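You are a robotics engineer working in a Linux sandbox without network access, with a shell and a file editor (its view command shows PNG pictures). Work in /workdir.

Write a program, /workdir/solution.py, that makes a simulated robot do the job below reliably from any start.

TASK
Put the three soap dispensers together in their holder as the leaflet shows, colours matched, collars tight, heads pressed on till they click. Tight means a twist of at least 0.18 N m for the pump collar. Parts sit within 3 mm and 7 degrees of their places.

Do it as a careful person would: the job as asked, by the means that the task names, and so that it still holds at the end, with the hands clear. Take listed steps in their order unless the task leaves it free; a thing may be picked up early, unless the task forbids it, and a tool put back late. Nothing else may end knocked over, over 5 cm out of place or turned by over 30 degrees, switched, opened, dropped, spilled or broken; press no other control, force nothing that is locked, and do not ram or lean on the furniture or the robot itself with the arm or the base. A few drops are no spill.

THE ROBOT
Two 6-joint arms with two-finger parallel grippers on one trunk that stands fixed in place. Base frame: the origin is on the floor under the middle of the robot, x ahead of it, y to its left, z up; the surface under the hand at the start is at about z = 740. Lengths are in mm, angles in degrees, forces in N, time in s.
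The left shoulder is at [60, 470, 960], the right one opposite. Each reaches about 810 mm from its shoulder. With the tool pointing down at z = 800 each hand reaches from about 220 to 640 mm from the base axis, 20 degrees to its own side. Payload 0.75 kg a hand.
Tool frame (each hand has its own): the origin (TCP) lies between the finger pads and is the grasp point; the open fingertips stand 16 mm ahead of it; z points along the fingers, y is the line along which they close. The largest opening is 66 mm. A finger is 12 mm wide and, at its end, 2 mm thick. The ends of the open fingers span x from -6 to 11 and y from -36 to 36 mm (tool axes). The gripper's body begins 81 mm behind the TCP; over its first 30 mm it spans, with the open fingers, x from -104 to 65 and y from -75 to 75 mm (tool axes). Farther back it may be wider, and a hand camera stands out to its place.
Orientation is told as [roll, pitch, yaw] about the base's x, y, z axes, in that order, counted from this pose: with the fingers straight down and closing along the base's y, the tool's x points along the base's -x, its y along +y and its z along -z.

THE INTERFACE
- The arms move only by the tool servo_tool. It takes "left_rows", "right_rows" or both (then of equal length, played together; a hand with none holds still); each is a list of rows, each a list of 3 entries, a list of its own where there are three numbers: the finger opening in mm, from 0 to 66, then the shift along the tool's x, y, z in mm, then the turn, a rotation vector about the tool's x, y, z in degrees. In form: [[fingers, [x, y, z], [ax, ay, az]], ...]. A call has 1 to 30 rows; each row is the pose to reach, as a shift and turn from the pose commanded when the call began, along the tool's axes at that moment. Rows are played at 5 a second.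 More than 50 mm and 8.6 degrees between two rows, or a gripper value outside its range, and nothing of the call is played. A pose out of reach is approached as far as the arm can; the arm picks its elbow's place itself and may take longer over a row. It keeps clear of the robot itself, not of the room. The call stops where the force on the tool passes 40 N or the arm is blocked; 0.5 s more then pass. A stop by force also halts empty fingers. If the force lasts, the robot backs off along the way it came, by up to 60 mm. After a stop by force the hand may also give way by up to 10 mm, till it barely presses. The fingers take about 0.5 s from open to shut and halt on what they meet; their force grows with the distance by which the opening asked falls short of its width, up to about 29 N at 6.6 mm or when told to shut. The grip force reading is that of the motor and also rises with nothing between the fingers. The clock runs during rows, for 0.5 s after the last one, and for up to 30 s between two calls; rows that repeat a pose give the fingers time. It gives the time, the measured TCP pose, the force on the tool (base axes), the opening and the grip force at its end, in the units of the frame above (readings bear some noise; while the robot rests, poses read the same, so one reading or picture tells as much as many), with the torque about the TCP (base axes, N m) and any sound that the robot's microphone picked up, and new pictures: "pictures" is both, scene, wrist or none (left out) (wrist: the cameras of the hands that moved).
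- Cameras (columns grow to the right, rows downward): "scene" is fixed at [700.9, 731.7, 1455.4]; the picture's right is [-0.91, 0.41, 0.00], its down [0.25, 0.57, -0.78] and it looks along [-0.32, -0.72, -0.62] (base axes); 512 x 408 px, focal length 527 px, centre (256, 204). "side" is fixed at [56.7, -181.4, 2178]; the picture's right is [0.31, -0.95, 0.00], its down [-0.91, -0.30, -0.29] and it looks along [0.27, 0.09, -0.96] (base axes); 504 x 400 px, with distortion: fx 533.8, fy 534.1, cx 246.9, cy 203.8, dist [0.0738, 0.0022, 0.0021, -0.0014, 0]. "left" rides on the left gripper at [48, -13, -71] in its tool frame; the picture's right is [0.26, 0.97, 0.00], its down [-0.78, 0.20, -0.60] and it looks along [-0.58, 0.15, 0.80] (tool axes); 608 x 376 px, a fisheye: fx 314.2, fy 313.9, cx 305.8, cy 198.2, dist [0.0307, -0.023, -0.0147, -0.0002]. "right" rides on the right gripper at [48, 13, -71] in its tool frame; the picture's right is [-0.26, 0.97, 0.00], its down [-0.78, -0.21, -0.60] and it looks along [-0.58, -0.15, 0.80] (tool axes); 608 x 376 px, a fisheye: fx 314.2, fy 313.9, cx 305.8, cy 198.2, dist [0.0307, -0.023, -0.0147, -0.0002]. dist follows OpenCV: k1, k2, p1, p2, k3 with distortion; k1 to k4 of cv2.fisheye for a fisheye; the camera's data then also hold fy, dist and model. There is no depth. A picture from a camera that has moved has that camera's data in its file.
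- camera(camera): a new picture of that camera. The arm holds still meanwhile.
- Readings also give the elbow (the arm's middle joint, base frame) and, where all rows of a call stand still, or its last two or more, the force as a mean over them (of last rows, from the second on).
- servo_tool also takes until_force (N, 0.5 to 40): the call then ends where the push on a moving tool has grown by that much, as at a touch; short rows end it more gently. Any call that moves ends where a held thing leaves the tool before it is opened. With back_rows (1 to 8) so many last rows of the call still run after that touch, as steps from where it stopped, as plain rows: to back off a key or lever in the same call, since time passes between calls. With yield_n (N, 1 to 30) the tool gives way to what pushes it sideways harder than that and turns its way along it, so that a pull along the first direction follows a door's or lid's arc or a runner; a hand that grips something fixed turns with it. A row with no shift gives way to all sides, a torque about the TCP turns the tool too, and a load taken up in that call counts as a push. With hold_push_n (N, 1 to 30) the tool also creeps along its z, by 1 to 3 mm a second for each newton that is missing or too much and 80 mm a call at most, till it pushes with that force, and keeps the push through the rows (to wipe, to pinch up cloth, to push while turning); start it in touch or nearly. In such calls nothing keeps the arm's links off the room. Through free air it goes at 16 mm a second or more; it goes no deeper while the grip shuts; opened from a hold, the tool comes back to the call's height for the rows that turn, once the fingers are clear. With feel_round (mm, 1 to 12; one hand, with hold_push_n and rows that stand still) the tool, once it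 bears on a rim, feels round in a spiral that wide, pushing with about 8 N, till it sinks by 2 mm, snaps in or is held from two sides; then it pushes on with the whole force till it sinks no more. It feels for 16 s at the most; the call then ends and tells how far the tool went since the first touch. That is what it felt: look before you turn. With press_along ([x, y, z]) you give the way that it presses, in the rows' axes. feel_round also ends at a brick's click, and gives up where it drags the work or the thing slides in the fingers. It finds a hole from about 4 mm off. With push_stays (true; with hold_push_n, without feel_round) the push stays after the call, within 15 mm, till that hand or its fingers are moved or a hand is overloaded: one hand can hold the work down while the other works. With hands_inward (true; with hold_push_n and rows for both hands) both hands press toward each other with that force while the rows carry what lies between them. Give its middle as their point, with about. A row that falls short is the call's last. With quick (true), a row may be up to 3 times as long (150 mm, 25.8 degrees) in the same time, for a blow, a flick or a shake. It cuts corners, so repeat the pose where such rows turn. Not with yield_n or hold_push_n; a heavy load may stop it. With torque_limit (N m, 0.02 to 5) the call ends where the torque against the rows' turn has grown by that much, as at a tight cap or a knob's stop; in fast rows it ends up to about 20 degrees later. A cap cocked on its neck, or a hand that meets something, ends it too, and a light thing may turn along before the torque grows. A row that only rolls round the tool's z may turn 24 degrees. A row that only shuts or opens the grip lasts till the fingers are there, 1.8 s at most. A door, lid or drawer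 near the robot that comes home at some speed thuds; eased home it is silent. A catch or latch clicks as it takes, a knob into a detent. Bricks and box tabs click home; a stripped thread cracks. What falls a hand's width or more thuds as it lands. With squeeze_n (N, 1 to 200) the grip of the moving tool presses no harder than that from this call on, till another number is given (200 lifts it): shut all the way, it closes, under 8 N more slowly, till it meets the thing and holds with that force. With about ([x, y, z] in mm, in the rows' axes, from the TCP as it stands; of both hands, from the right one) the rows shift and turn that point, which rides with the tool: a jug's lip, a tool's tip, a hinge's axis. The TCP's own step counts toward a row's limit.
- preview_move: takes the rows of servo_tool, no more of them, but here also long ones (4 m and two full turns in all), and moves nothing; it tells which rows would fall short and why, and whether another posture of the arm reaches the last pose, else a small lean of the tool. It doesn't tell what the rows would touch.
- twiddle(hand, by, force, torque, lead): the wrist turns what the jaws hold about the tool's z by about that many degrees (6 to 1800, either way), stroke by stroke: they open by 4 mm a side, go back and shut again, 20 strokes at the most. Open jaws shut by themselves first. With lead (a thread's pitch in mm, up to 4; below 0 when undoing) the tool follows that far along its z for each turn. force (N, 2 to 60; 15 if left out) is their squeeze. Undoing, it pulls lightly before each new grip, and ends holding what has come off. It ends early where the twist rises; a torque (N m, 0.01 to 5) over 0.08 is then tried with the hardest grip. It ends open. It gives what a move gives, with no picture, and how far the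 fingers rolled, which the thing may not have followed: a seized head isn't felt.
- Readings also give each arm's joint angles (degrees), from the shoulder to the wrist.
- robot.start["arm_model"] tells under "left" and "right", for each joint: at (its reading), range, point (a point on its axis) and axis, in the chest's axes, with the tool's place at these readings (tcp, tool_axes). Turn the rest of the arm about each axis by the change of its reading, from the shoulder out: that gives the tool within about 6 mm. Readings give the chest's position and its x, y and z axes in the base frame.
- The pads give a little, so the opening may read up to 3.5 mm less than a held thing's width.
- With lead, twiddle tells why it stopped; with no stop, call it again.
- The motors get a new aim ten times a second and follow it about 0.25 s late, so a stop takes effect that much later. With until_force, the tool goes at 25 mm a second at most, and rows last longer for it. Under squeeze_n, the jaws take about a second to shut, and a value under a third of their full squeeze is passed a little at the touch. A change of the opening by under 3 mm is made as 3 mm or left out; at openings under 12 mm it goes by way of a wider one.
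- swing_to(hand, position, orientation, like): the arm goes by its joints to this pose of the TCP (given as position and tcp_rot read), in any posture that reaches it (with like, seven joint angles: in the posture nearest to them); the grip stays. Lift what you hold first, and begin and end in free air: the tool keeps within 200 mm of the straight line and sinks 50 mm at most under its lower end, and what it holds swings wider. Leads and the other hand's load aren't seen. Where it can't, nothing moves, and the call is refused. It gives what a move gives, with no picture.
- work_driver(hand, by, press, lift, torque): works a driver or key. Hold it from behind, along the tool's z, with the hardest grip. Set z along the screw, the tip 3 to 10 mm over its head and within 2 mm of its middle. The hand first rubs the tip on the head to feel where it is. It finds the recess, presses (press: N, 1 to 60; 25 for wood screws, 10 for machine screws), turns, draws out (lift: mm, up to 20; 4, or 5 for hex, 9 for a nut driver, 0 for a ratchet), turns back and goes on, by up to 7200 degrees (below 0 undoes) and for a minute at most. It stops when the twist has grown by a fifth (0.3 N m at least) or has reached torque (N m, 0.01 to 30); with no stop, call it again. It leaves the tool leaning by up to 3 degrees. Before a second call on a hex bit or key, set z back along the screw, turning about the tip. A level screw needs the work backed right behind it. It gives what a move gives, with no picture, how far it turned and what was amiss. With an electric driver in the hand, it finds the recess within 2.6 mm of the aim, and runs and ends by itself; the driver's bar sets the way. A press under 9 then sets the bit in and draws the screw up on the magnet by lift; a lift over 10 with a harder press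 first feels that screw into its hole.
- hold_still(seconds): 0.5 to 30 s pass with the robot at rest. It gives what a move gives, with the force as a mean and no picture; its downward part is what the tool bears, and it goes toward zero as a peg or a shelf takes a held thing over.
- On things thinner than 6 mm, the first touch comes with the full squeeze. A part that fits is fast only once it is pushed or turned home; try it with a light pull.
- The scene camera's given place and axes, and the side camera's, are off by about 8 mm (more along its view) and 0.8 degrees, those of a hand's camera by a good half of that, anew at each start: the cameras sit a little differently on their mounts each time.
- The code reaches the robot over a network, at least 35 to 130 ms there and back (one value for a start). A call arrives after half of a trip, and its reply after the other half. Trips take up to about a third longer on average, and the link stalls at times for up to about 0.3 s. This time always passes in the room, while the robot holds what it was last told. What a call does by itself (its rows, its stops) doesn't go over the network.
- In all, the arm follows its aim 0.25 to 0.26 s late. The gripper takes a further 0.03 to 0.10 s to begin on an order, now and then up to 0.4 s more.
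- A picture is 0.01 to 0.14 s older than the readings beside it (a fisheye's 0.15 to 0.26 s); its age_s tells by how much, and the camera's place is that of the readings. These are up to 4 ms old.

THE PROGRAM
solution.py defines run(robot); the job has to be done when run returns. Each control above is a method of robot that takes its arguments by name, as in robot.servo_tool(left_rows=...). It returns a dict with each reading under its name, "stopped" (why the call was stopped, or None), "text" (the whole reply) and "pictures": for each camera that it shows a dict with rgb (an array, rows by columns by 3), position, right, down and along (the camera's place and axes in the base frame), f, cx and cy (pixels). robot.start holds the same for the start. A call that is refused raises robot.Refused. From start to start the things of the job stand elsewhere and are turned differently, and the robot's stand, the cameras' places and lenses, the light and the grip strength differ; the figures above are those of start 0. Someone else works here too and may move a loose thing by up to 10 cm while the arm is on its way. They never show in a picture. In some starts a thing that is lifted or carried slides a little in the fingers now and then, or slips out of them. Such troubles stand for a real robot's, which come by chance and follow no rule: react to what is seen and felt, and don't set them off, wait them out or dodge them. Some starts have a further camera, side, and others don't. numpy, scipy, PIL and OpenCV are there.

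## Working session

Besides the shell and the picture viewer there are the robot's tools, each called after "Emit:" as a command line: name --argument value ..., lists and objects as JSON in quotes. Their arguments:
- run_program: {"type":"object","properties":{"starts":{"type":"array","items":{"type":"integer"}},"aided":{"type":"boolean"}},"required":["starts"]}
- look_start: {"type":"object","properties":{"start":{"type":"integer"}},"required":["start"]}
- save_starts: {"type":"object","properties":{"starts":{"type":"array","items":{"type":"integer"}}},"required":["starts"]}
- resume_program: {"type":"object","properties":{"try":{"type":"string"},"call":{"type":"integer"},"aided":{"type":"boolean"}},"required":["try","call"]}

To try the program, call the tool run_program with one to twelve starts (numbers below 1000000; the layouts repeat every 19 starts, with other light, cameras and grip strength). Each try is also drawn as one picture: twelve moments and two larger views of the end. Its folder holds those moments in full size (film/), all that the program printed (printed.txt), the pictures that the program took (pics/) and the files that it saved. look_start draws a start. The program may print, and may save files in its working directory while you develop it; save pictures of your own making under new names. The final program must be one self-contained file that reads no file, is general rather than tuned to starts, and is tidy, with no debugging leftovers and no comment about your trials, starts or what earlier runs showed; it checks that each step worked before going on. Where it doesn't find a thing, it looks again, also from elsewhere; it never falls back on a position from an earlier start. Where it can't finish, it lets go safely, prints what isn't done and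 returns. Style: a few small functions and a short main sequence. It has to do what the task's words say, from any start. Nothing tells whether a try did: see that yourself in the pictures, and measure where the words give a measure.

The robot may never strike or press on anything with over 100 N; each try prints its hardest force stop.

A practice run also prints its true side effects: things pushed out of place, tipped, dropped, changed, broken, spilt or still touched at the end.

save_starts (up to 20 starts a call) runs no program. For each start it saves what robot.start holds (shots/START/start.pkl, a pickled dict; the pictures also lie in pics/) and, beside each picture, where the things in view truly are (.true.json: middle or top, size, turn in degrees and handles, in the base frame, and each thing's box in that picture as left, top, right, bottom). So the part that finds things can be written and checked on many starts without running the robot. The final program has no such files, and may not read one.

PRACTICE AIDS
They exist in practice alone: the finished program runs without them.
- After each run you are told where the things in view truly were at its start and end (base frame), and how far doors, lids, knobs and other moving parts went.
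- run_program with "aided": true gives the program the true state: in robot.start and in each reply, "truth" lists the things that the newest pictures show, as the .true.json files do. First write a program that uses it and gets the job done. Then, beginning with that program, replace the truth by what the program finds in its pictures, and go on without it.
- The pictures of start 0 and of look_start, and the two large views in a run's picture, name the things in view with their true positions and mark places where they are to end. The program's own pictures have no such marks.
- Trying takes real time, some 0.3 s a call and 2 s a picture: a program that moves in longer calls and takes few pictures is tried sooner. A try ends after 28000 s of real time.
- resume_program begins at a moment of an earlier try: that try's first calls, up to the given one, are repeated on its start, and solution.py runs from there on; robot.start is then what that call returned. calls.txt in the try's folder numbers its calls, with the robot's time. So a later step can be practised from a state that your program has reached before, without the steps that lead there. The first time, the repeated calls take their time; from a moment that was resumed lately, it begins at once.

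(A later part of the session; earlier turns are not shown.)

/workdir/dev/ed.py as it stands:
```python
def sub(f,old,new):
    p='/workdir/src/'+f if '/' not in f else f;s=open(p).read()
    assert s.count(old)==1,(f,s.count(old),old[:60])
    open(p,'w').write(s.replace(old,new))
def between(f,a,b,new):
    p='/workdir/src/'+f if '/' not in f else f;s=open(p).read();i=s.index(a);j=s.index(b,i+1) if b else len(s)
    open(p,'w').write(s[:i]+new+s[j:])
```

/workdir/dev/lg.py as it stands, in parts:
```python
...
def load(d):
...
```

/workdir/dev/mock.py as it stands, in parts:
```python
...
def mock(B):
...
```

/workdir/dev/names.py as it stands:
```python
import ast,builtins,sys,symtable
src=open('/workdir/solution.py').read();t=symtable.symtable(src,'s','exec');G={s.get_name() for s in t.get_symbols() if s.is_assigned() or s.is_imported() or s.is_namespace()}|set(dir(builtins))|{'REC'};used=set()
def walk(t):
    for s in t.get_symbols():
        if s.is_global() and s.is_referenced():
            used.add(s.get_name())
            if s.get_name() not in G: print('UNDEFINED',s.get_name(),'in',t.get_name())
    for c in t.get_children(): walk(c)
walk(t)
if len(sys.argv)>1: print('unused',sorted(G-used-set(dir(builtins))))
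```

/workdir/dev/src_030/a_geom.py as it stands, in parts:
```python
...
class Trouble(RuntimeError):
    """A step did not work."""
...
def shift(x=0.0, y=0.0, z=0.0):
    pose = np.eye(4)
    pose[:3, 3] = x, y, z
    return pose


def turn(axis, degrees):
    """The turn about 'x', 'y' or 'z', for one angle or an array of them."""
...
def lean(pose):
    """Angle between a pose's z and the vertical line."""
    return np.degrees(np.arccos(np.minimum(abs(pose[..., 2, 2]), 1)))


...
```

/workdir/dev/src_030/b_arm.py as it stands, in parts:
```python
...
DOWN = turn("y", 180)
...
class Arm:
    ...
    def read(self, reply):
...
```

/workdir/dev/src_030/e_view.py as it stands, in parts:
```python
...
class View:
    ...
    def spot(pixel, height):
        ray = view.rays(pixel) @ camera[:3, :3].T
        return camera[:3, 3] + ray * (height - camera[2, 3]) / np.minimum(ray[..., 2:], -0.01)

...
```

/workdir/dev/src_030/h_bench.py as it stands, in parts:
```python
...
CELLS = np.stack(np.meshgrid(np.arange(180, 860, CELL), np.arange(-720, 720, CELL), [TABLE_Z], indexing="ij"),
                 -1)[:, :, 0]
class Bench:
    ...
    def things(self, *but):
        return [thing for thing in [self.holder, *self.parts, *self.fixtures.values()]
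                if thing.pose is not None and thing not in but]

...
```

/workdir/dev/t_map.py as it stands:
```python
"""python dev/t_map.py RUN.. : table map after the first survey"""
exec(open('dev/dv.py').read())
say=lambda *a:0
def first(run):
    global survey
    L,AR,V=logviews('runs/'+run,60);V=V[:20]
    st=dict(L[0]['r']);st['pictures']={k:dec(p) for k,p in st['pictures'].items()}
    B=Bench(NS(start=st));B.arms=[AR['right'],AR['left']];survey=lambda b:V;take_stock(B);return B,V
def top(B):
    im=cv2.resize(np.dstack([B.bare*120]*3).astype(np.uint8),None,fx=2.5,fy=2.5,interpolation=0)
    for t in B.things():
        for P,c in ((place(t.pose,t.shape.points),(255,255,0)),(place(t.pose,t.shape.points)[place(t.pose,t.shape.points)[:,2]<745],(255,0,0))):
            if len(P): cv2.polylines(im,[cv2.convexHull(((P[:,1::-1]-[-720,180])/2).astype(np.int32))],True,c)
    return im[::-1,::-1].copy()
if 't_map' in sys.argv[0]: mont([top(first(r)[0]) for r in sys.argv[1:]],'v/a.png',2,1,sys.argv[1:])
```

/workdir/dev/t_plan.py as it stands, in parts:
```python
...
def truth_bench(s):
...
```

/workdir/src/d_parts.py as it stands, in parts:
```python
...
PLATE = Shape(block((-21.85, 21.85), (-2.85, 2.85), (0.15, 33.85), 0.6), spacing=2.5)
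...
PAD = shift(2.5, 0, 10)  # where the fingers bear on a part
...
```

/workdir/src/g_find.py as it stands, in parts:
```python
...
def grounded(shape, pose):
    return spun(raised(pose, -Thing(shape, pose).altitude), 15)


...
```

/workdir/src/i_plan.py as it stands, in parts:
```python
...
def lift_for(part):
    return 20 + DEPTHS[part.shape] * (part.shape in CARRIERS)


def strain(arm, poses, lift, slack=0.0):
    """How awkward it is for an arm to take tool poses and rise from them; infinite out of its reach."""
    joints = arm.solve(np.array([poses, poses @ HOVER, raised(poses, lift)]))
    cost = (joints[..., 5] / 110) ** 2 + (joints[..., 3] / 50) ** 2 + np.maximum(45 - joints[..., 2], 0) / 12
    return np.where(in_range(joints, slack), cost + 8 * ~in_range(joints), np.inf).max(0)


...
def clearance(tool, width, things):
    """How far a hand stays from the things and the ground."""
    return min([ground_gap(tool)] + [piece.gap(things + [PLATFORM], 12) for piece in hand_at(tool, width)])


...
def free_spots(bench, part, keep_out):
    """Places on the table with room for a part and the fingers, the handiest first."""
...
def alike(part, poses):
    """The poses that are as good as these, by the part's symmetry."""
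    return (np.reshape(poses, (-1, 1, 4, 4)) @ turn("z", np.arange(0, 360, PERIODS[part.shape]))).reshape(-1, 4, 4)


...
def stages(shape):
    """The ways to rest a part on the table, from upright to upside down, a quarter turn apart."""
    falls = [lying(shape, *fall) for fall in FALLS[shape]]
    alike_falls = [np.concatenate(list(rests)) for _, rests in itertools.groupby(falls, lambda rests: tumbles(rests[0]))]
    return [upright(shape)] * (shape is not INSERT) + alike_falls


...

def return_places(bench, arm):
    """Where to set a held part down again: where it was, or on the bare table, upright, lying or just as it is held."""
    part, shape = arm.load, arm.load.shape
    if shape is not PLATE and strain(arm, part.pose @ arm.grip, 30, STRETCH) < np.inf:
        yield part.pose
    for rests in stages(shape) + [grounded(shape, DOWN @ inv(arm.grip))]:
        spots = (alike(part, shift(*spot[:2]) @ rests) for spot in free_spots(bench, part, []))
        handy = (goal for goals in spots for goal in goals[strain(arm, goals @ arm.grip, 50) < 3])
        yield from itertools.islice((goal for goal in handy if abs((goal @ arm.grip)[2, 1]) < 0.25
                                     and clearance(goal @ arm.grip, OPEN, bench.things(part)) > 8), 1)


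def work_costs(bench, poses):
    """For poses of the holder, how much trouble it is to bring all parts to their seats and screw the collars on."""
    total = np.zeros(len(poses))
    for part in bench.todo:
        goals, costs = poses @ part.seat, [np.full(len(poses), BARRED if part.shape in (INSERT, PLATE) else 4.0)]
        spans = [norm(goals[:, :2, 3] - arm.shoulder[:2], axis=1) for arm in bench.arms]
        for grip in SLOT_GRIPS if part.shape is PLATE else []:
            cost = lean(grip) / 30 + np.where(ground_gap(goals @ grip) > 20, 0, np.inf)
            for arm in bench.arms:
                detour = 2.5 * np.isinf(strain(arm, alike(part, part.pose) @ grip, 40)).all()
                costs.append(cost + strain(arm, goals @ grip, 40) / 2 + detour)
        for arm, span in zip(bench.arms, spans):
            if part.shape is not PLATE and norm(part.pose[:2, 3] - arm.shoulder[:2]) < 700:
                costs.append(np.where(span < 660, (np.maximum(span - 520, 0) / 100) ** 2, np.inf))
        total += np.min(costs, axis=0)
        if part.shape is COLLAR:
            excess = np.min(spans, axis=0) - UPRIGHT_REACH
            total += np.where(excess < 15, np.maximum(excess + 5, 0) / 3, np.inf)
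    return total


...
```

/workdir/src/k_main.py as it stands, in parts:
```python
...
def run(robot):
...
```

```bash
cd /workdir && cat dev/mock.py; (python dev/t_mock.py 270 3 0 1 2 3 4 5 6 7 8 > /tmp/m1.txt 2>&1 &  python dev/t_mock.py 270 3 9 10 11 12 13 14 15 16 17 18 > /tmp/m2.txt 2>&1; wait); cat /tmp/m1.txt /tmp/m2.txt | cut -c1-200
```

```text
"""crash test without the simulator: perfect kinematic robot, vision that always agrees. python dev/mock.py RUN (its first survey gives the scene)"""
exec(open('/workdir/dev/t_map.py').read())
exec(open('/workdir/dev/rec.py').read())
np.set_printoptions(precision=0,suppress=True,linewidth=200)
class Fake:
    class Refused(Exception): pass
    def __init__(s,B): s.B=B;s.n=0;s.clock=0;s.cmd={a.side:a.forward(a.motors-sag(a.motors)) for a in B.arms};s.truth=[]
    def servo_tool(s,pictures=None,**kw):
        (k,rows),=kw.items();side=k[:-5];a=next(a for a in s.B.arms if a.side==side);s.n+=1;s.clock+=.5+len(rows)/5
        P=[np.eye(4)]+[from_twist(np.r_[r[1],r[2]]) for r in rows];d=np.array([twist(inv(p)@q) for p,q in zip(P,P[1:])])
        roll=(norm(d[:,:3],axis=1)<1)&(norm(d[:,3:5],axis=1)<.5)
        if (norm(d[:,:3],axis=1)>50).any() or (norm(d[:,3:],axis=1)>np.where(roll,24,8.6)).any(): raise s.Refused('row too long')
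        T=s.cmd[side]=s.cmd[side]@P[-1];q=a.solve(T);T=a.forward(q+sag(q+sag(q)))
        w=rows[-1][0] or s.want
        col=[p for p in s.B.parts if p.shape is COLLAR and s.B.height(p)<99 and not p.done]
        tq=.5 if col and (col[0].pose-s.B.holder.pose@col[0].seat)[2,3]<.1 else .1
        return {side+'_position':T[:3,3],side+'_tcp_rot':Rotation.from_matrix((T@inv(DOWN))[:3,:3]).as_euler('xyz',degrees=True),side+'_gripper_width':w,side+'_wrist_force':[0,0,0],side+'_torque':[0,0,tq],'heard':'snap','stopped':None,'text':'','pictures':{side:PIC}}
def mock(B):
    global fit,close_on,PIC,REC,say,snap,tell,take_stock
    REC=R=Fake(B);PIC=pickle.load(open('/workdir/shots/0/start.pkl','rb'))['pictures']['left']
    for a in B.arms: a.robot=R;a.rest()
    fit=lambda thing,*a,**k:(thing.pose,1.-1e-4*abs(wrap(heading(thing.pose[:3,0])-heading(a[0][0].tool[:3,0]),90)) if a[0] else 1)
    c=close_on
    def close_on(arm,tool,width): R.want=width;c(arm,tool,width)
    say=lambda *a:print(R.n,round(R.clock),*a) if a[0].isupper() else 0
    snap=tell=take_stock=lambda *a:0
    return R
if 'mock' in sys.argv[0]:
    say=lambda *a:0;B=first(sys.argv[1])[0];R=mock(B);Bench=lambda r:B;Recorder=lambda r:r;run(R)
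0 S-89[370 -40 -80] co he he pl | 1236 37 s
1 S77[ 370 -260  80][-40 40] co bo bo pl pl pl | 1328 21 s
2 S-93[370 -40 -80] he he pl pl | 1222 55 s
3 S-171[370 -40 -90][40 0] co he he pl pl | 1283 27 s
4 S-95[370 -40 -80][ 0 40] co he co he pl pl | 1322 20 s
5 S-2[ 415 -160  0] co he bo pl pl pl | 1273 14 s
6 S-119[ 370 -120 -100] bo pl | 1126 9 s
7 S-79[ 370 -120 -80] bo he pl pl | 1178 11 s
8 S-105[ 385 -140 -90] bo pl pl pl | 1172 11 s
9 S-89[370 -40 -80] co he he he pl pl pl | 1331 22 s
10 S-91[370 -40 -80] bo co he pl | 1227 17 s
11 S-113[ 370 -20 -110][-40  0] he he he | 1202 38 s
12 S-88[370 -40 -90] bo co he he he pl pl | 1344 21 s
13 S98[370 -40 -90][120 -40] bo co he pl | 1292 20 s
14 S-83[355 -40 -90][ 0 40] co he bo he he he pl pl | 1368 22 s
15 S174[370 -40 -90][40 0] bo co he he he pl | 1304 47 s
16 S-16[ 400 -140  0] pl pl pl | 1181 11 s
17 S-54[370 -40 -80] bo he pl | 1187 18 s
18 S121[ 415 -160 -160][40 0] he he bo bo he | 1258 11 s
```

```bash
cd /workdir && cat > dev/t_ret.py <<'E'
"""python dev/t_ret.py layouts : mock job where held parts swing in the fingers and moves fail"""
import sys
ARGS=sys.argv[1:];sys.argv=['x']
exec(open('/workdir/dev/mock.py').read())
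exec(open('/workdir/dev/t_plan.py').read().split('for s in map')[0].split('\n',1)[1])
_close,_Bench,_pick,_set=close_on,Bench,pick_up,set_down
for s in ARGS:
    close_on,Bench=_close,_Bench;say=lambda *a:0;t=time.time();rng=np.random.default_rng(int(s));B=truth_bench(s);B.bare&=CELLS[...,0]>255
    R=mock(B);out=[]
    def say(*a):
        if a[0]=='TROUBLE': out.append(f'!{str(a[1])[-12:]}{a[2]}')
    def pick_up(b,p,arm,*a):
        _pick(b,p,arm,*a)
        if rng.random()<.25:
            sw=rng.uniform(-45,45);arm.grip=arm.grip@PAD@turn('y',sw)@inv(PAD);out.append(f'\n  {p.name} {lean(arm.pose):.0f} {sw:.0f}');global ON;ON=time.time();raise Trouble('')
    ON=0
    def set_down(b,arm,goal):
        global ON
        p=arm.load
        if ON: out.append(f"{'old' if goal is p.pose else 'new'} {lean(goal):.0f} t{time.time()-ON:.1f}")
        _set(b,arm,goal);ON=0
    Bench=lambda r:B;Recorder=lambda r:r;_print=print;print=lambda *a,**k:out.append(' '.join(a)) if a[0].startswith('Not') and a[1]!='nothing' else 0
    run(R)
    print=_print;print(s,*out,'|',round(R.clock),round(time.time()-t),'s',flush=True)
E
(python dev/t_ret.py 0 1 2 3 > /tmp/m1.txt 2>&1 &  python dev/t_ret.py 5 6 7 16 > /tmp/m2.txt 2>&1; wait); cat /tmp/m1.txt /tmp/m2.txt | cut -c1-200
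```

```text
0 
  bottle (orange) 1 -44 ! new 0 t0.0 
  collar (green) 11 32 ! new 0 t0.1 
  collar (blue) 1 21 ! new 0 t0.0 
  collar (blue) 1 33 ! new 0 t0.0 
  pump head (orange) 1 -34 ! old 0 t0.0 | 1463 40 s
1 
  bottle (orange) 1 40 ! new 0 t0.0 
  pump insert (blue) 1 23 ! old 0 t0.0 
  pump head (green) 1 -9 ! old 0 t0.0 
  pump head (blue) 1 -21 ! old 0 t0.0 | 1429 19 s
2 
  bottle (blue) 30 9 ! old 0 t0.0 
  pump insert (orange) 21 -40 ! new 82 t0.0 
  collar (orange) 10 -6 ! old 0 t0.0 
  pump head (blue) 1 -14 ! old 0 t0.0 | 1345 18 s
3 
  collar (green) 1 -24 ! new 0 t0.0 
  bottle (orange) 2 -6 ! old 0 t0.0 
  bottle (blue) 31 21 ! old 0 t0.0 
  bottle (blue) 30 -10 ! old 0 t0.0 
  pump head (orange) 1 43 ! old 0 t0.0 
  name plate (blue) 3 19 ! new 0 t0.0 
  name plate (blue) 31 14 ! new 0 t0.1 | 1494 26 s
5 
  bottle (green) 21 -10 ! old 0 t0.0 
  bottle (green) 20 -41 ! old 0 t0.0 
  pump insert (green) 1 -6 ! old 0 t0.0 
  pump head (orange) 1 5 ! old 0 t0.0 
  pump head (orange) 1 16 ! new 0 t0.0 
  name plate (orange) 26 36 ! new 0 t0.0 
  name plate (green) 26 19 ! new 0 t0.0 
  name plate (blue) 3 0 ! new 0 t0.0 
  name plate (blue) 25 -16 ! new 0 t0.0 
  name plate (blue) 2 18 ! new 0 t0.0 | 1686 23 s
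6 
  collar (orange) 1 -40 ! new 0 t0.2 
  collar (blue) 1 43 ! old 0 t0.0 
  pump head (orange) 1 -26 ! old 0 t0.0 
  name plate (orange) 34 -28 ! new 90 t0.8 
  name plate (orange) 36 33 ! new 0 t0.0 
  name plate (orange) 36 -5 ! new 0 t0.0 | 1389 11 s
7 
  bottle (blue) 11 -18 ! old 0 t0.0 
  pump insert (orange) 1 29 ! old 0 t0.0 
  name plate (green) 25 -31 ! new 0 t0.1 
  name plate (blue) 25 -42 ! new 90 t0.7 | 1389 13 s
16 
  bottle (blue) 41 -14 ! old 0 t0.0 
  pump insert (orange) 1 34 ! old 0 t0.0 
  pump insert (blue) 1 27 ! old 0 t0.0 
  pump insert (blue) 1 18 ! old 0 t0.0 
  pump insert (orange) 1 17 ! old 0 t0.0 
  collar (green) 1 -9 ! old 0 t0.0 
  name plate (orange) 10 -10 ! new 0 t0.0 
  name plate (orange) 26 21 ! new 0 t0.1 | 1432 12 s
```

```bash
cd /workdir && cat > /tmp/e.py <<'E'
exec(open('/workdir/dev/ed.py').read())
between('i_plan.py','def return_places','def work_costs','''def return_places(bench, arm):
    """Where to set a held part down again: where it was, or on the bare table, upright, lying or as it is held."""
    part, shape = arm.load, arm.load.shape
    spots = np.reshape([shift(*spot[:2]) for spot in free_spots(bench, part, [])[:150]], (-1, 1, 4, 4))
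    places = [spots @ rests for rests in stages(shape) + [grounded(shape, DOWN @ inv(arm.grip))]]
    for poses in [part.pose] * (shape is not PLATE) + places:
        goals = alike(part, poses)
        tools = goals @ arm.grip
        for k in np.flatnonzero((strain(arm, tools, lift_for(part) + 10) < 3) & (abs(tools[:, 2, 1]) < 0.25)):
            if clearance(tools[k], arm.width + 14, bench.things(part)) > 3:
                yield goals[k]
                break


''')
sub('/workdir/dev/t_ret.py',"goal is p.pose","norm((goal-p.pose)[:3,3])<.1")
E
python /tmp/e.py; (python dev/t_ret.py 1 2 > /tmp/m1.txt 2>&1 &  python dev/t_ret.py 6 7 16 > /tmp/m2.txt 2>&1; wait); cat /tmp/m1.txt /tmp/m2.txt | cut -c1-200; cat dev/final.py
```

```text
1 
  bottle (orange) 1 40 ! old 0 t0.0 
  pump insert (blue) 1 23 ! old 0 t0.0 
  pump head (green) 1 -9 ! old 0 t0.0 
  pump head (blue) 1 -21 ! new 0 t0.0 | 1456 21 s
2 
  bottle (blue) 30 9 ! old 0 t0.0 
  pump insert (orange) 21 -40 ! old 0 t0.0 
  collar (orange) 10 -6 ! old 0 t0.0 
  pump head (blue) 1 -14 ! old 0 t0.0 | 1317 19 s
6 
  collar (orange) 1 -40 ! old 0 t0.0 
  collar (blue) 1 43 ! new 90 t2.2 
  collar (orange) 1 -26 ! old 0 t0.0 
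  pump head (blue) 1 -28 ! new 0 t0.0 
  name plate (blue) 29 33 ! new 0 t0.0 
  name plate (blue) 31 -5 ! new 0 t0.0 | 1384 12 s
7 
  bottle (blue) 11 -18 ! old 0 t0.0 
  pump insert (orange) 1 29 ! old 0 t0.0 
  name plate (green) 25 -31 ! new 0 t0.0 
  name plate (blue) 26 -42 ! new 90 t0.4 | 1350 12 s
16 
  bottle (blue) 41 -14 ! old 0 t0.0 
  pump insert (orange) 1 34 ! old 0 t0.0 
  pump insert (blue) 1 27 ! old 0 t0.0 
  pump insert (blue) 1 18 ! old 0 t0.0 
  pump insert (orange) 1 17 ! old 0 t0.0 
  collar (green) 1 -9 ! old 0 t0.0 
  name plate (orange) 10 -10 ! new 0 t0.0 
  name plate (orange) 26 21 ! new 0 t0.0 | 1454 14 s
"""python dev/final.py : src/*.py without the dev hooks -> solution.py"""
import glob,re,subprocess
s=''.join(open(f).read() for f in sorted(glob.glob('/workdir/src/*.py')))
s=s.replace('return say("unseen", thing.name)','return').replace(' = self.nominal_eye','')
s=re.sub(r'(?m)^ *view = arm\.look\(\)\n *tell\(.*\n(.*)\[view\]',r'\1[arm.look()]',s)
s=re.sub(r'(?m)^ *(if [^\n]*: )?(say|snap|tell|meddle)\(.*\n','',s)
s=s.replace('    robot = Recorder(robot)\n','').rstrip()+'\n'
assert not re.search(r'\b(say|snap|tell|meddle)\(|Recorder|traceback|nominal',s)
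open('/workdir/solution.py','w').write(s)
print(s.count('\n'),'lines; long:',[i+1 for i,l in enumerate(s.split('\n')) if len(l)>120])
subprocess.run('python -m py_compile solution.py; python dev/names.py 1',shell=True,cwd='/workdir')
```

```bash
cd /workdir && python dev/final.py && cp solution.py dev/final_031.py
```

```text
unused ['KNUCKLE', 'REC', 'WEDGE', '_', 'run']
1612 lines; long: [1124]
```

Emit:
run_program --starts '[200,201,202,203,204,205,206,207,208,209,210,211]' --aided false

```text
start 200: the program ran to its end; ended at 1713 s after 1092 calls; force stops 0; side effects: none; picture: runs/031_start200/film.png
truly, at the start (base frame, mm): cream holder middle [458.0, -47.0, 757.0], turned -92.0 degrees; orange bottle middle [305.0, -30.0, 785.0], turned -105.0 degrees; pump insert middle [429.0, -289.0, 803.0], turned 96.0 degrees; orange name plate middle [443.0, 168.0, 761.0], turned -77.0 degrees; green bottle middle [603.0, 224.0, 785.0], turned 24.0 degrees; pump insert middle [433.0, -334.0, 803.0], turned 96.0 degrees; green name plate middle [414.0, 297.0, 761.0], turned -77.0 degrees; blue bottle middle [570.0, -19.0, 785.0], turned 165.0 degrees; pump insert middle [438.0, -378.0, 803.0], turned 96.0 degrees; blue name plate middle [429.0, 232.0, 761.0], turned -77.0 degrees; pump collar middle [343.0, -155.0, 748.0], turned -123.0 degrees; orange pump head middle [311.0, -489.0, 749.0], turned 93.0 degrees; pump collar middle [309.0, -291.0, 748.0], turned -143.0 degrees; green pump head middle [345.0, -368.0, 749.0], turned 64.0 degrees; pump collar middle [340.0, -222.0, 748.0], turned 65.0 degrees; blue pump head middle [522.0, -281.0, 749.0], turned -57.0 degrees
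truly, at the end (base frame, mm): cream holder middle [372.0, -36.0, 757.0], turned -81.0 degrees; orange bottle middle [375.0, 44.0, 795.0], turned -81.0 degrees; pump insert middle [385.0, -35.0, 821.0], turned 132.0 degrees; orange name plate middle [323.0, 37.0, 767.0], turned -81.0 degrees; green bottle middle [386.0, -35.0, 795.0], turned 8.0 degrees; pump insert middle [374.0, 44.0, 821.0], turned 131.0 degrees; green name plate middle [335.0, -42.0, 767.0], turned -81.0 degrees; blue bottle middle [398.0, -114.0, 795.0], turned -171.0 degrees; pump insert middle [398.0, -114.0, 821.0], turned 132.0 degrees; blue name plate middle [347.0, -120.0, 767.0], turned -82.0 degrees; pump collar middle [386.0, -35.0, 837.0], turned -162.0 degrees; orange pump head middle [364.0, 43.0, 872.0], turned -82.0 degrees; pump collar middle [398.0, -114.0, 837.0], turned -127.0 degrees; green pump head middle [375.0, -36.0, 872.0], turned -82.0 degrees; pump collar middle [375.0, 44.0, 837.0], turned 82.0 degrees; blue pump head middle [387.0, -116.0, 871.0], turned -81.0 degrees
Not done: nothing

start 201: the program ran to its end; ended at 1785 s after 1161 calls; force stops 0; side effects: none; picture: runs/031_start201/film.png
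truly, at the start (base frame, mm): cream holder middle [509.0, 85.0, 757.0], turned -112.0 degrees; orange bottle middle [426.0, 293.0, 785.0], turned -143.0 degrees; pump insert middle [466.0, -143.0, 803.0], turned 106.0 degrees; orange name plate middle [298.0, 131.0, 761.0], turned -99.0 degrees; green bottle middle [507.0, 383.0, 785.0], turned 62.0 degrees; pump insert middle [479.0, -186.0, 803.0], turned 106.0 degrees; green name plate middle [319.0, 261.0, 761.0], turned -99.0 degrees; blue bottle middle [298.0, 455.0, 785.0], turned -12.0 degrees; pump insert middle [491.0, -230.0, 803.0], turned 106.0 degrees; blue name plate middle [308.0, 196.0, 761.0], turned -99.0 degrees; pump collar middle [347.0, -274.0, 748.0], turned -29.0 degrees; orange pump head middle [278.0, -259.0, 749.0], turned -154.0 degrees; pump collar middle [271.0, -161.0, 748.0], turned 21.0 degrees; green pump head middle [369.0, -177.0, 749.0], turned -123.0 degrees; pump collar middle [577.0, -169.0, 748.0], turned 28.0 degrees; blue pump head middle [690.0, -285.0, 749.0], turned 24.0 degrees
truly, at the end (base frame, mm): cream holder middle [364.0, -18.0, 757.0], turned -112.0 degrees; orange bottle middle [407.0, 52.0, 795.0], turned -112.0 degrees; pump insert middle [408.0, 52.0, 821.0], turned 128.0 degrees; orange name plate middle [358.0, 70.0, 767.0], turned -112.0 degrees; green bottle middle [377.0, -23.0, 795.0], turned 69.0 degrees; pump insert middle [377.0, -23.0, 821.0], turned 138.0 degrees; green name plate middle [328.0, -4.0, 767.0], turned 69.0 degrees; blue bottle middle [347.0, -97.0, 795.0], turned 158.0 degrees; pump insert middle [347.0, -97.0, 821.0], turned 130.0 degrees; blue name plate middle [299.0, -78.0, 767.0], turned -111.0 degrees; pump collar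 middle [377.0, -23.0, 837.0], turned -9.0 degrees; orange pump head middle [397.0, 56.0, 871.0], turned -112.0 degrees; pump collar middle [347.0, -97.0, 837.0], turned -9.0 degrees; green pump head middle [367.0, -19.0, 871.0], turned -112.0 degrees; pump collar middle [407.0, 52.0, 837.0], turned 32.0 degrees; blue pump head middle [337.0, -93.0, 872.0], turned -112.0 degrees
Not done: nothing

start 202: the program ran to its end; ended at 1833 s after 1189 calls; force stops 0; side effects: none; picture: runs/031_start202/film.png
truly, at the start (base frame, mm): cream holder middle [489.0, 23.0, 757.0], turned -88.0 degrees; orange bottle middle [532.0, 261.0, 785.0], turned 53.0 degrees; pump insert middle [498.0, -198.0, 803.0], turned 100.0 degrees; orange name plate middle [326.0, 223.0, 761.0], turned -91.0 degrees; green bottle middle [636.0, 433.0, 785.0], turned 145.0 degrees; pump insert middle [506.0, -243.0, 803.0], turned 100.0 degrees; green name plate middle [327.0, 355.0, 761.0], turned -91.0 degrees; blue bottle middle [340.0, 106.0, 785.0], turned 47.0 degrees; pump insert middle [514.0, -287.0, 803.0], turned 100.0 degrees; blue name plate middle [327.0, 289.0, 761.0], turned -91.0 degrees; pump collar middle [407.0, -191.0, 748.0], turned -26.0 degrees; orange pump head middle [416.0, -367.0, 749.0], turned 179.0 degrees; pump collar middle [415.0, -274.0, 748.0], turned 163.0 degrees; green pump head middle [610.0, -76.0, 749.0], turned -34.0 degrees; pump collar middle [523.0, -437.0, 748.0], turned -33.0 degrees; blue pump head middle [744.0, -273.0, 749.0], turned 177.0 degrees
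truly, at the end (base frame, mm): cream holder middle [371.0, -43.0, 757.0], turned -81.0 degrees; orange bottle middle [373.0, 37.0, 795.0], turned 9.0 degrees; pump insert middle [372.0, 37.0, 821.0], turned 93.0 degrees; orange name plate middle [321.0, 29.0, 767.0], turned 100.0 degrees; green bottle middle [384.0, -42.0, 795.0], turned 99.0 degrees; pump insert middle [384.0, -43.0, 821.0], turned 109.0 degrees; green name plate middle [333.0, -50.0, 767.0], turned 99.0 degrees; blue bottle middle [397.0, -121.0, 795.0], turned -81.0 degrees; pump insert middle [397.0, -120.0, 821.0], turned 121.0 degrees; blue name plate middle [346.0, -128.0, 767.0], turned -81.0 degrees; pump collar middle [373.0, 37.0, 837.0], turned -25.0 degrees; orange pump head middle [362.0, 35.0, 871.0], turned -81.0 degrees; pump collar middle [397.0, -121.0, 837.0], turned 168.0 degrees; green pump head middle [373.0, -44.0, 871.0], turned -81.0 degrees; pump collar middle [384.0, -42.0, 837.0], turned 16.0 degrees; blue pump head middle [386.0, -122.0, 872.0], turned -81.0 degrees
Not done: nothing

start 203: the program ran to its end; ended at 1821 s after 1150 calls; force stops 0; side effects: none; picture: runs/031_start203/film.png
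truly, at the start (base frame, mm): cream holder middle [356.0, -34.0, 757.0], turned 99.0 degrees; orange bottle middle [516.0, -15.0, 785.0], turned 120.0 degrees; pump insert middle [435.0, -257.0, 803.0], turned 82.0 degrees; orange name plate middle [392.0, 175.0, 761.0], turned -92.0 degrees; green bottle middle [561.0, 295.0, 785.0], turned 128.0 degrees; pump insert middle [428.0, -302.0, 803.0], turned 82.0 degrees; green name plate middle [398.0, 307.0, 761.0], turned -92.0 degrees; blue bottle middle [497.0, 125.0, 785.0], turned 49.0 degrees; pump insert middle [422.0, -346.0, 803.0], turned 82.0 degrees; blue name plate middle [395.0, 241.0, 761.0], turned -92.0 degrees; pump collar middle [603.0, -81.0, 748.0], turned -118.0 degrees; orange pump head middle [590.0, -436.0, 749.0], turned -8.0 degrees; pump collar middle [336.0, -409.0, 748.0], turned -173.0 degrees; green pump head middle [542.0, -376.0, 749.0], turned 65.0 degrees; pump collar middle [586.0, -241.0, 748.0], turned -110.0 degrees; blue pump head middle [522.0, -115.0, 749.0], turned 74.0 degrees
truly, at the end (base frame, mm): cream holder middle [373.0, -37.0, 757.0], turned -79.0 degrees; orange bottle middle [372.0, 45.0, 795.0], turned -169.0 degrees; orange name plate middle [321.0, 35.0, 767.0], turned -79.0 degrees; green bottle middle [387.0, -34.0, 795.0], turned 102.0 degrees; pump insert middle [387.0, -35.0, 821.0], turned 108.0 degrees; green name plate middle [336.0, -45.0, 767.0], turned 101.0 degrees; blue bottle middle [402.0, -113.0, 795.0], turned 11.0 degrees; pump insert middle [371.0, 45.0, 821.0], turned 115.0 degrees; blue name plate middle [352.0, -122.0, 767.0], turned -79.0 degrees; pump collar middle [402.0, -113.0, 837.0], turned -143.0 degrees; orange pump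 head middle [361.0, 43.0, 872.0], turned -80.0 degrees; pump collar middle [387.0, -34.0, 837.0], turned -135.0 degrees; green pump head middle [376.0, -37.0, 872.0], turned -79.0 degrees; pump collar middle [372.0, 45.0, 837.0], turned -88.0 degrees; blue pump head middle [392.0, -115.0, 871.0], turned -79.0 degrees; pump stand middle [425.0, -303.0, 781.0], turned -98.0 degrees
Not done: nothing

start 204: the program ran to its end; ended at 2009 s after 1226 calls; force stops 0; side effects: none; picture: runs/031_start204/film.png
truly, at the start (base frame, mm): cream holder middle [482.0, 21.0, 757.0], turned -85.0 degrees; orange bottle middle [614.0, 79.0, 785.0], turned -146.0 degrees; pump insert middle [479.0, -163.0, 803.0], turned 100.0 degrees; orange name plate middle [471.0, 262.0, 761.0], turned -98.0 degrees; green bottle middle [703.0, 361.0, 785.0], turned 110.0 degrees; pump insert middle [487.0, -208.0, 803.0], turned 100.0 degrees; green name plate middle [489.0, 392.0, 761.0], turned -98.0 degrees; blue bottle middle [617.0, -9.0, 785.0], turned -4.0 degrees; pump insert middle [494.0, -252.0, 803.0], turned 100.0 degrees; blue name plate middle [480.0, 327.0, 761.0], turned -98.0 degrees; pump collar middle [589.0, -276.0, 748.0], turned 46.0 degrees; orange pump head middle [312.0, -363.0, 749.0], turned 4.0 degrees; pump collar middle [384.0, -170.0, 748.0], turned 119.0 degrees; green pump head middle [593.0, -106.0, 749.0], turned -126.0 degrees; pump collar middle [613.0, -344.0, 748.0], turned -63.0 degrees; blue pump head middle [339.0, -25.0, 749.0], turned -124.0 degrees
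truly, at the end (base frame, mm): cream holder middle [362.0, -43.0, 757.0], turned -90.0 degrees; orange bottle middle [376.0, 36.0, 795.0], turned 179.0 degrees; pump insert middle [376.0, 36.0, 821.0], turned 129.0 degrees; orange name plate middle [325.0, 38.0, 767.0], turned -90.0 degrees; green bottle middle [376.0, -43.0, 795.0], turned 91.0 degrees; pump insert middle [376.0, -44.0, 821.0], turned 136.0 degrees; green name plate middle [323.0, -43.0, 767.0], turned -90.0 degrees; blue bottle middle [375.0, -124.0, 795.0], turned 0.0 degrees; pump insert middle [375.0, -124.0, 821.0], turned 128.0 degrees; blue name plate middle [323.0, -122.0, 767.0], turned -90.0 degrees; pump collar middle [376.0, -43.0, 837.0], turned 72.0 degrees; orange pump head middle [365.0, 36.0, 872.0], turned -89.0 degrees; pump collar middle [376.0, 36.0, 837.0], turned 87.0 degrees; green pump head middle [365.0, -43.0, 871.0], turned -91.0 degrees; pump collar middle [375.0, -124.0, 837.0], turned -38.0 degrees; blue pump head middle [365.0, -124.0, 872.0], turned -89.0 degrees
Trouble: the pump head (orange) is not where it should be.
Not done: nothing

start 205: the program ran to its end; ended at 1998 s after 1220 calls; force stops 0; side effects: none; picture: runs/031_start205/film.png
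truly, at the start (base frame, mm): cream holder middle [433.0, 74.0, 757.0], turned 174.0 degrees; orange bottle middle [516.0, 388.0, 785.0], turned -10.0 degrees; pump insert middle [505.0, -181.0, 803.0], turned 73.0 degrees; orange name plate middle [385.0, 192.0, 761.0], turned -89.0 degrees; green bottle middle [573.0, 230.0, 785.0], turned 79.0 degrees; pump insert middle [492.0, -224.0, 803.0], turned 73.0 degrees; green name plate middle [383.0, 324.0, 761.0], turned -89.0 degrees; blue bottle middle [330.0, -41.0, 785.0], turned 14.0 degrees; pump insert middle [478.0, -267.0, 803.0], turned 73.0 degrees; blue name plate middle [384.0, 258.0, 761.0], turned -89.0 degrees; pump collar middle [621.0, 51.0, 748.0], turned 3.0 degrees; orange pump head middle [375.0, -210.0, 749.0], turned -136.0 degrees; pump collar middle [393.0, -112.0, 748.0], turned -119.0 degrees; green pump head middle [411.0, -31.0, 749.0], turned -112.0 degrees; pump collar middle [616.0, -68.0, 748.0], turned -62.0 degrees; blue pump head middle [626.0, -293.0, 749.0], turned -46.0 degrees
truly, at the end (base frame, mm): cream holder middle [367.0, -37.0, 757.0], turned -77.0 degrees; orange bottle middle [363.0, 44.0, 795.0], turned -77.0 degrees; pump insert middle [381.0, -35.0, 821.0], turned 100.0 degrees; orange name plate middle [313.0, 32.0, 767.0], turned -77.0 degrees; green bottle middle [381.0, -35.0, 795.0], turned 14.0 degrees; pump insert middle [399.0, -113.0, 821.0], turned 88.0 degrees; green name plate middle [330.0, -46.0, 767.0], turned 103.0 degrees; blue bottle middle [399.0, -113.0, 795.0], turned 103.0 degrees; pump insert middle [364.0, 44.0, 821.0], turned 100.0 degrees; blue name plate middle [348.0, -123.0, 767.0], turned -77.0 degrees; pump collar middle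 [381.0, -35.0, 837.0], turned 12.0 degrees; orange pump head middle [353.0, 42.0, 871.0], turned -78.0 degrees; pump collar middle [363.0, 44.0, 837.0], turned -108.0 degrees; green pump head middle [370.0, -38.0, 872.0], turned -76.0 degrees; pump collar middle [399.0, -113.0, 837.0], turned -53.0 degrees; blue pump head middle [388.0, -115.0, 871.0], turned -77.0 degrees
Trouble: the name plate (blue) is not seen in the fingers.
Not done: nothing

start 206: the program ran to its end; ended at 1710 s after 1086 calls; force stops 0; side effects: none; picture: runs/031_start206/film.png
truly, at the start (base frame, mm): cream holder middle [464.0, -107.0, 757.0], turned -15.0 degrees; orange bottle middle [578.0, 92.0, 785.0], turned 118.0 degrees; pump insert middle [490.0, -335.0, 803.0], turned 102.0 degrees; orange name plate middle [412.0, 92.0, 761.0], turned -84.0 degrees; green bottle middle [504.0, 201.0, 785.0], turned -46.0 degrees; pump insert middle [500.0, -379.0, 803.0], turned 102.0 degrees; green name plate middle [398.0, 223.0, 761.0], turned -84.0 degrees; blue bottle middle [479.0, 79.0, 785.0], turned -92.0 degrees; pump insert middle [509.0, -423.0, 803.0], turned 102.0 degrees; blue name plate middle [405.0, 157.0, 761.0], turned -84.0 degrees; pump collar middle [295.0, -248.0, 748.0], turned -178.0 degrees; orange pump head middle [379.0, -334.0, 749.0], turned 84.0 degrees; pump collar middle [293.0, -34.0, 748.0], turned -110.0 degrees; green pump head middle [362.0, -253.0, 749.0], turned -6.0 degrees; pump collar middle [448.0, -579.0, 748.0], turned -48.0 degrees; blue pump head middle [417.0, -248.0, 749.0], turned -88.0 degrees
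truly, at the end (base frame, mm): cream holder middle [382.0, -126.0, 757.0], turned -2.0 degrees; orange bottle middle [303.0, -110.0, 795.0], turned 88.0 degrees; pump insert middle [303.0, -109.0, 821.0], turned 146.0 degrees; orange name plate middle [302.0, -161.0, 767.0], turned -2.0 degrees; green bottle middle [383.0, -112.0, 795.0], turned -92.0 degrees; pump insert middle [383.0, -113.0, 821.0], turned 148.0 degrees; green name plate middle [381.0, -164.0, 767.0], turned 178.0 degrees; blue bottle middle [463.0, -115.0, 795.0], turned -92.0 degrees; pump insert middle [463.0, -115.0, 821.0], turned 145.0 degrees; blue name plate middle [461.0, -167.0, 767.0], turned 178.0 degrees; pump collar middle [463.0, -115.0, 837.0], turned 179.0 degrees; orange pump head middle [303.0, -120.0, 872.0], turned -2.0 degrees; pump collar middle [303.0, -110.0, 837.0], turned -56.0 degrees; green pump head middle [383.0, -124.0, 872.0], turned -1.0 degrees; pump collar middle [383.0, -112.0, 837.0], turned 7.0 degrees; blue pump head middle [462.0, -126.0, 872.0], turned -2.0 degrees
Not done: nothing

start 207: the program ran to its end; ended at 1699 s after 1063 calls; force stops 0; side effects: none; picture: runs/031_start207/film.png
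truly, at the start (base frame, mm): cream holder middle [417.0, -82.0, 757.0], turned -55.0 degrees; orange bottle middle [526.0, 323.0, 785.0], turned 79.0 degrees; pump insert middle [533.0, -306.0, 803.0], turned 92.0 degrees; orange name plate middle [440.0, 218.0, 761.0], turned -72.0 degrees; green bottle middle [578.0, 13.0, 785.0], turned 74.0 degrees; pump insert middle [534.0, -351.0, 803.0], turned 92.0 degrees; green name plate middle [399.0, 344.0, 761.0], turned -72.0 degrees; blue bottle middle [645.0, 129.0, 785.0], turned 114.0 degrees; pump insert middle [536.0, -396.0, 803.0], turned 92.0 degrees; blue name plate middle [420.0, 281.0, 761.0], turned -72.0 degrees; pump collar middle [392.0, -386.0, 748.0], turned -112.0 degrees; orange pump head middle [455.0, -391.0, 749.0], turned 53.0 degrees; pump collar middle [609.0, -406.0, 748.0], turned -101.0 degrees; green pump head middle [342.0, -276.0, 749.0], turned -10.0 degrees; pump collar middle [423.0, -259.0, 748.0], turned -42.0 degrees; blue pump head middle [368.0, -453.0, 749.0], turned -60.0 degrees
truly, at the end (base frame, mm): cream holder middle [362.0, -44.0, 757.0], turned -79.0 degrees; orange bottle middle [361.0, 37.0, 795.0], turned 11.0 degrees; pump insert middle [361.0, 38.0, 821.0], turned 124.0 degrees; orange name plate middle [309.0, 27.0, 767.0], turned -78.0 degrees; green bottle middle [377.0, -40.0, 795.0], turned 101.0 degrees; pump insert middle [392.0, -119.0, 821.0], turned 119.0 degrees; green name plate middle [325.0, -52.0, 767.0], turned 101.0 degrees; blue bottle middle [392.0, -119.0, 795.0], turned 101.0 degrees; pump insert middle [376.0, -40.0, 821.0], turned 132.0 degrees; blue name plate middle [341.0, -129.0, 767.0], turned -79.0 degrees; pump collar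 middle [377.0, -40.0, 837.0], turned -74.0 degrees; orange pump head middle [350.0, 36.0, 872.0], turned -79.0 degrees; pump collar middle [392.0, -119.0, 837.0], turned -82.0 degrees; green pump head middle [365.0, -42.0, 871.0], turned -79.0 degrees; pump collar middle [361.0, 37.0, 837.0], turned -19.0 degrees; blue pump head middle [382.0, -122.0, 871.0], turned -78.0 degrees
Trouble: the holder is not where it should be.
Not done: nothing

start 208: the program ran to its end; ended at 1606 s after 1039 calls; force stops 0; side effects: none; picture: runs/031_start208/film.png
truly, at the start (base frame, mm): cream holder middle [498.0, -95.0, 757.0], turned 122.0 degrees; orange bottle middle [594.0, 357.0, 785.0], turned -21.0 degrees; pump insert middle [443.0, -293.0, 803.0], turned 109.0 degrees; orange name plate middle [301.0, 81.0, 761.0], turned -98.0 degrees; green bottle middle [398.0, 314.0, 785.0], turned -95.0 degrees; pump insert middle [458.0, -335.0, 803.0], turned 109.0 degrees; green name plate middle [319.0, 212.0, 761.0], turned -98.0 degrees; blue bottle middle [482.0, 235.0, 785.0], turned -115.0 degrees; pump insert middle [473.0, -378.0, 803.0], turned 109.0 degrees; blue name plate middle [310.0, 146.0, 761.0], turned -98.0 degrees; pump collar middle [346.0, -290.0, 748.0], turned 24.0 degrees; orange pump head middle [287.0, -122.0, 749.0], turned 119.0 degrees; pump collar middle [273.0, -433.0, 748.0], turned 133.0 degrees; green pump head middle [294.0, -65.0, 749.0], turned -101.0 degrees; pump collar middle [626.0, -427.0, 748.0], turned -23.0 degrees; blue pump head middle [328.0, -232.0, 749.0], turned 80.0 degrees
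truly, at the end (base frame, mm): cream holder middle [376.0, -61.0, 757.0], turned 170.0 degrees; orange bottle middle [453.0, -89.0, 795.0], turned 170.0 degrees; pump insert middle [453.0, -89.0, 821.0], turned 119.0 degrees; orange name plate middle [462.0, -38.0, 767.0], turned 170.0 degrees; green bottle middle [373.0, -75.0, 795.0], turned 171.0 degrees; pump insert middle [374.0, -75.0, 821.0], turned 133.0 degrees; green name plate middle [383.0, -23.0, 767.0], turned -10.0 degrees; blue bottle middle [295.0, -61.0, 795.0], turned 170.0 degrees; pump insert middle [295.0, -61.0, 821.0], turned 168.0 degrees; blue name plate middle [304.0, -10.0, 767.0], turned 170.0 degrees; pump collar middle [453.0, -89.0, 837.0], turned 39.0 degrees; orange pump head middle [455.0, -78.0, 872.0], turned 170.0 degrees; pump collar middle [295.0, -61.0, 837.0], turned 175.0 degrees; green pump head middle [375.0, -64.0, 871.0], turned 170.0 degrees; pump collar middle [373.0, -75.0, 837.0], turned 24.0 degrees; blue pump head middle [297.0, -50.0, 871.0], turned 171.0 degrees
Not done: nothing

start 209: the program ran to its end; ended at 2031 s after 1252 calls; force stops 0; side effects: none; picture: runs/031_start209/film.png
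truly, at the start (base frame, mm): cream holder middle [421.0, -77.0, 757.0], turned -88.0 degrees; orange bottle middle [386.0, 387.0, 785.0], turned -75.0 degrees; pump insert middle [461.0, -263.0, 803.0], turned 88.0 degrees; orange name plate middle [356.0, 175.0, 761.0], turned -75.0 degrees; green bottle middle [435.0, 238.0, 785.0], turned -67.0 degrees; pump insert middle [460.0, -308.0, 803.0], turned 88.0 degrees; green name plate middle [321.0, 303.0, 761.0], turned -75.0 degrees; blue bottle middle [565.0, -64.0, 785.0], turned 1.0 degrees; pump insert middle [458.0, -353.0, 803.0], turned 88.0 degrees; blue name plate middle [339.0, 239.0, 761.0], turned -75.0 degrees; pump collar middle [311.0, -64.0, 748.0], turned -111.0 degrees; orange pump head middle [298.0, -193.0, 749.0], turned 143.0 degrees; pump collar middle [658.0, -378.0, 748.0], turned 178.0 degrees; green pump head middle [307.0, 66.0, 749.0], turned 112.0 degrees; pump collar middle [595.0, -268.0, 748.0], turned -99.0 degrees; blue pump head middle [309.0, -311.0, 749.0], turned -146.0 degrees
truly, at the end (base frame, mm): cream holder middle [375.0, -36.0, 757.0], turned -82.0 degrees; orange bottle middle [377.0, 46.0, 795.0], turned -171.0 degrees; pump insert middle [378.0, 46.0, 821.0], turned 120.0 degrees; orange name plate middle [326.0, 39.0, 767.0], turned -82.0 degrees; green bottle middle [388.0, -34.0, 795.0], turned -81.0 degrees; pump insert middle [389.0, -34.0, 821.0], turned 143.0 degrees; green name plate middle [337.0, -42.0, 767.0], turned 98.0 degrees; blue bottle middle [400.0, -114.0, 795.0], turned 8.0 degrees; pump insert middle [400.0, -114.0, 821.0], turned 127.0 degrees; blue name plate middle [348.0, -120.0, 767.0], turned 99.0 degrees; pump collar middle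 [377.0, 46.0, 837.0], turned -115.0 degrees; orange pump head middle [367.0, 45.0, 872.0], turned -82.0 degrees; pump collar middle [400.0, -114.0, 837.0], turned -147.0 degrees; green pump head middle [378.0, -36.0, 872.0], turned -82.0 degrees; pump collar middle [388.0, -34.0, 837.0], turned -65.0 degrees; blue pump head middle [389.0, -115.0, 872.0], turned -81.0 degrees
Trouble: the collar (orange) is not where it should be.
Trouble: out of the right arm's reach.
Not done: nothing

start 210: the program ran to its end; ended at 1773 s after 1113 calls; force stops 0; side effects: none; picture: runs/031_start210/film.png
truly, at the start (base frame, mm): cream holder middle [500.0, -125.0, 757.0], turned 78.0 degrees; orange bottle middle [455.0, 263.0, 785.0], turned -67.0 degrees; pump insert middle [532.0, -309.0, 803.0], turned 94.0 degrees; orange name plate middle [345.0, 127.0, 761.0], turned -94.0 degrees; green bottle middle [459.0, 78.0, 785.0], turned -8.0 degrees; pump insert middle [535.0, -354.0, 803.0], turned 94.0 degrees; green name plate middle [356.0, 258.0, 761.0], turned -94.0 degrees; blue bottle middle [538.0, 231.0, 785.0], turned -82.0 degrees; pump insert middle [538.0, -399.0, 803.0], turned 94.0 degrees; blue name plate middle [350.0, 192.0, 761.0], turned -94.0 degrees; pump collar middle [310.0, -521.0, 748.0], turned -143.0 degrees; orange pump head middle [271.0, -155.0, 749.0], turned -2.0 degrees; pump collar middle [264.0, -322.0, 748.0], turned 180.0 degrees; green pump head middle [342.0, -9.0, 749.0], turned 92.0 degrees; pump collar middle [351.0, -243.0, 748.0], turned -83.0 degrees; blue pump head middle [280.0, -224.0, 749.0], turned 97.0 degrees
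truly, at the end (base frame, mm): cream holder middle [386.0, -105.0, 757.0], turned 179.0 degrees; orange bottle middle [466.0, -119.0, 795.0], turned 179.0 degrees; pump insert middle [307.0, -118.0, 821.0], turned 131.0 degrees; orange name plate middle [466.0, -68.0, 767.0], turned 0.0 degrees; green bottle middle [386.0, -119.0, 795.0], turned -90.0 degrees; pump insert middle [466.0, -119.0, 821.0], turned 122.0 degrees; green name plate middle [387.0, -67.0, 767.0], turned 0.0 degrees; blue bottle middle [306.0, -117.0, 795.0], turned -91.0 degrees; pump insert middle [386.0, -119.0, 821.0], turned 123.0 degrees; blue name plate middle [306.0, -65.0, 767.0], turned 179.0 degrees; pump collar middle [466.0, -119.0, 837.0], turned -87.0 degrees; orange pump head middle [466.0, -108.0, 872.0], turned 180.0 degrees; pump collar middle [306.0, -117.0, 837.0], turned -157.0 degrees; green pump head middle [386.0, -108.0, 871.0], turned 180.0 degrees; pump collar middle [386.0, -119.0, 837.0], turned -84.0 degrees; blue pump head middle [307.0, -107.0, 871.0], turned -180.0 degrees
Trouble: the bottle (orange) is not where it should be.
Not done: nothing

start 211: the program ran to its end; ended at 1896 s after 1159 calls; force stops 0; side effects: none; picture: runs/031_start211/film.png
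truly, at the start (base frame, mm): cream holder middle [410.0, -69.0, 757.0], turned -92.0 degrees; orange bottle middle [583.0, 168.0, 785.0], turned -177.0 degrees; pump insert middle [533.0, -282.0, 803.0], turned 57.0 degrees; orange name plate middle [357.0, 178.0, 761.0], turned -108.0 degrees; green bottle middle [458.0, 412.0, 785.0], turned -123.0 degrees; pump insert middle [509.0, -320.0, 803.0], turned 57.0 degrees; green name plate middle [398.0, 303.0, 761.0], turned -108.0 degrees; blue bottle middle [487.0, 275.0, 785.0], turned 163.0 degrees; pump insert middle [484.0, -358.0, 803.0], turned 57.0 degrees; blue name plate middle [377.0, 240.0, 761.0], turned -108.0 degrees; pump collar middle [307.0, -366.0, 748.0], turned 36.0 degrees; orange pump head middle [270.0, -169.0, 749.0], turned -139.0 degrees; pump collar middle [519.0, -114.0, 748.0], turned -68.0 degrees; green pump head middle [327.0, -239.0, 749.0], turned 159.0 degrees; pump collar middle [392.0, -332.0, 748.0], turned 155.0 degrees; blue pump head middle [304.0, -38.0, 749.0], turned 22.0 degrees
truly, at the end (base frame, mm): cream holder middle [370.0, -37.0, 757.0], turned -81.0 degrees; orange bottle middle [372.0, 44.0, 795.0], turned 99.0 degrees; pump insert middle [397.0, -114.0, 821.0], turned 69.0 degrees; orange name plate middle [320.0, 36.0, 767.0], turned -81.0 degrees; green bottle middle [383.0, -36.0, 795.0], turned -171.0 degrees; pump insert middle [383.0, -36.0, 821.0], turned 93.0 degrees; green name plate middle [332.0, -44.0, 767.0], turned -81.0 degrees; blue bottle middle [396.0, -114.0, 795.0], turned 9.0 degrees; pump insert middle [371.0, 44.0, 821.0], turned 99.0 degrees; blue name plate middle [344.0, -122.0, 767.0], turned 99.0 degrees; pump collar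 middle [396.0, -114.0, 837.0], turned 41.0 degrees; orange pump head middle [360.0, 42.0, 872.0], turned -80.0 degrees; pump collar middle [372.0, 44.0, 837.0], turned -65.0 degrees; green pump head middle [372.0, -37.0, 872.0], turned -81.0 degrees; pump collar middle [383.0, -36.0, 837.0], turned -110.0 degrees; blue pump head middle [386.0, -116.0, 871.0], turned -80.0 degrees
Trouble: the bottle (orange) is not where it should be.
Not done: nothing
```

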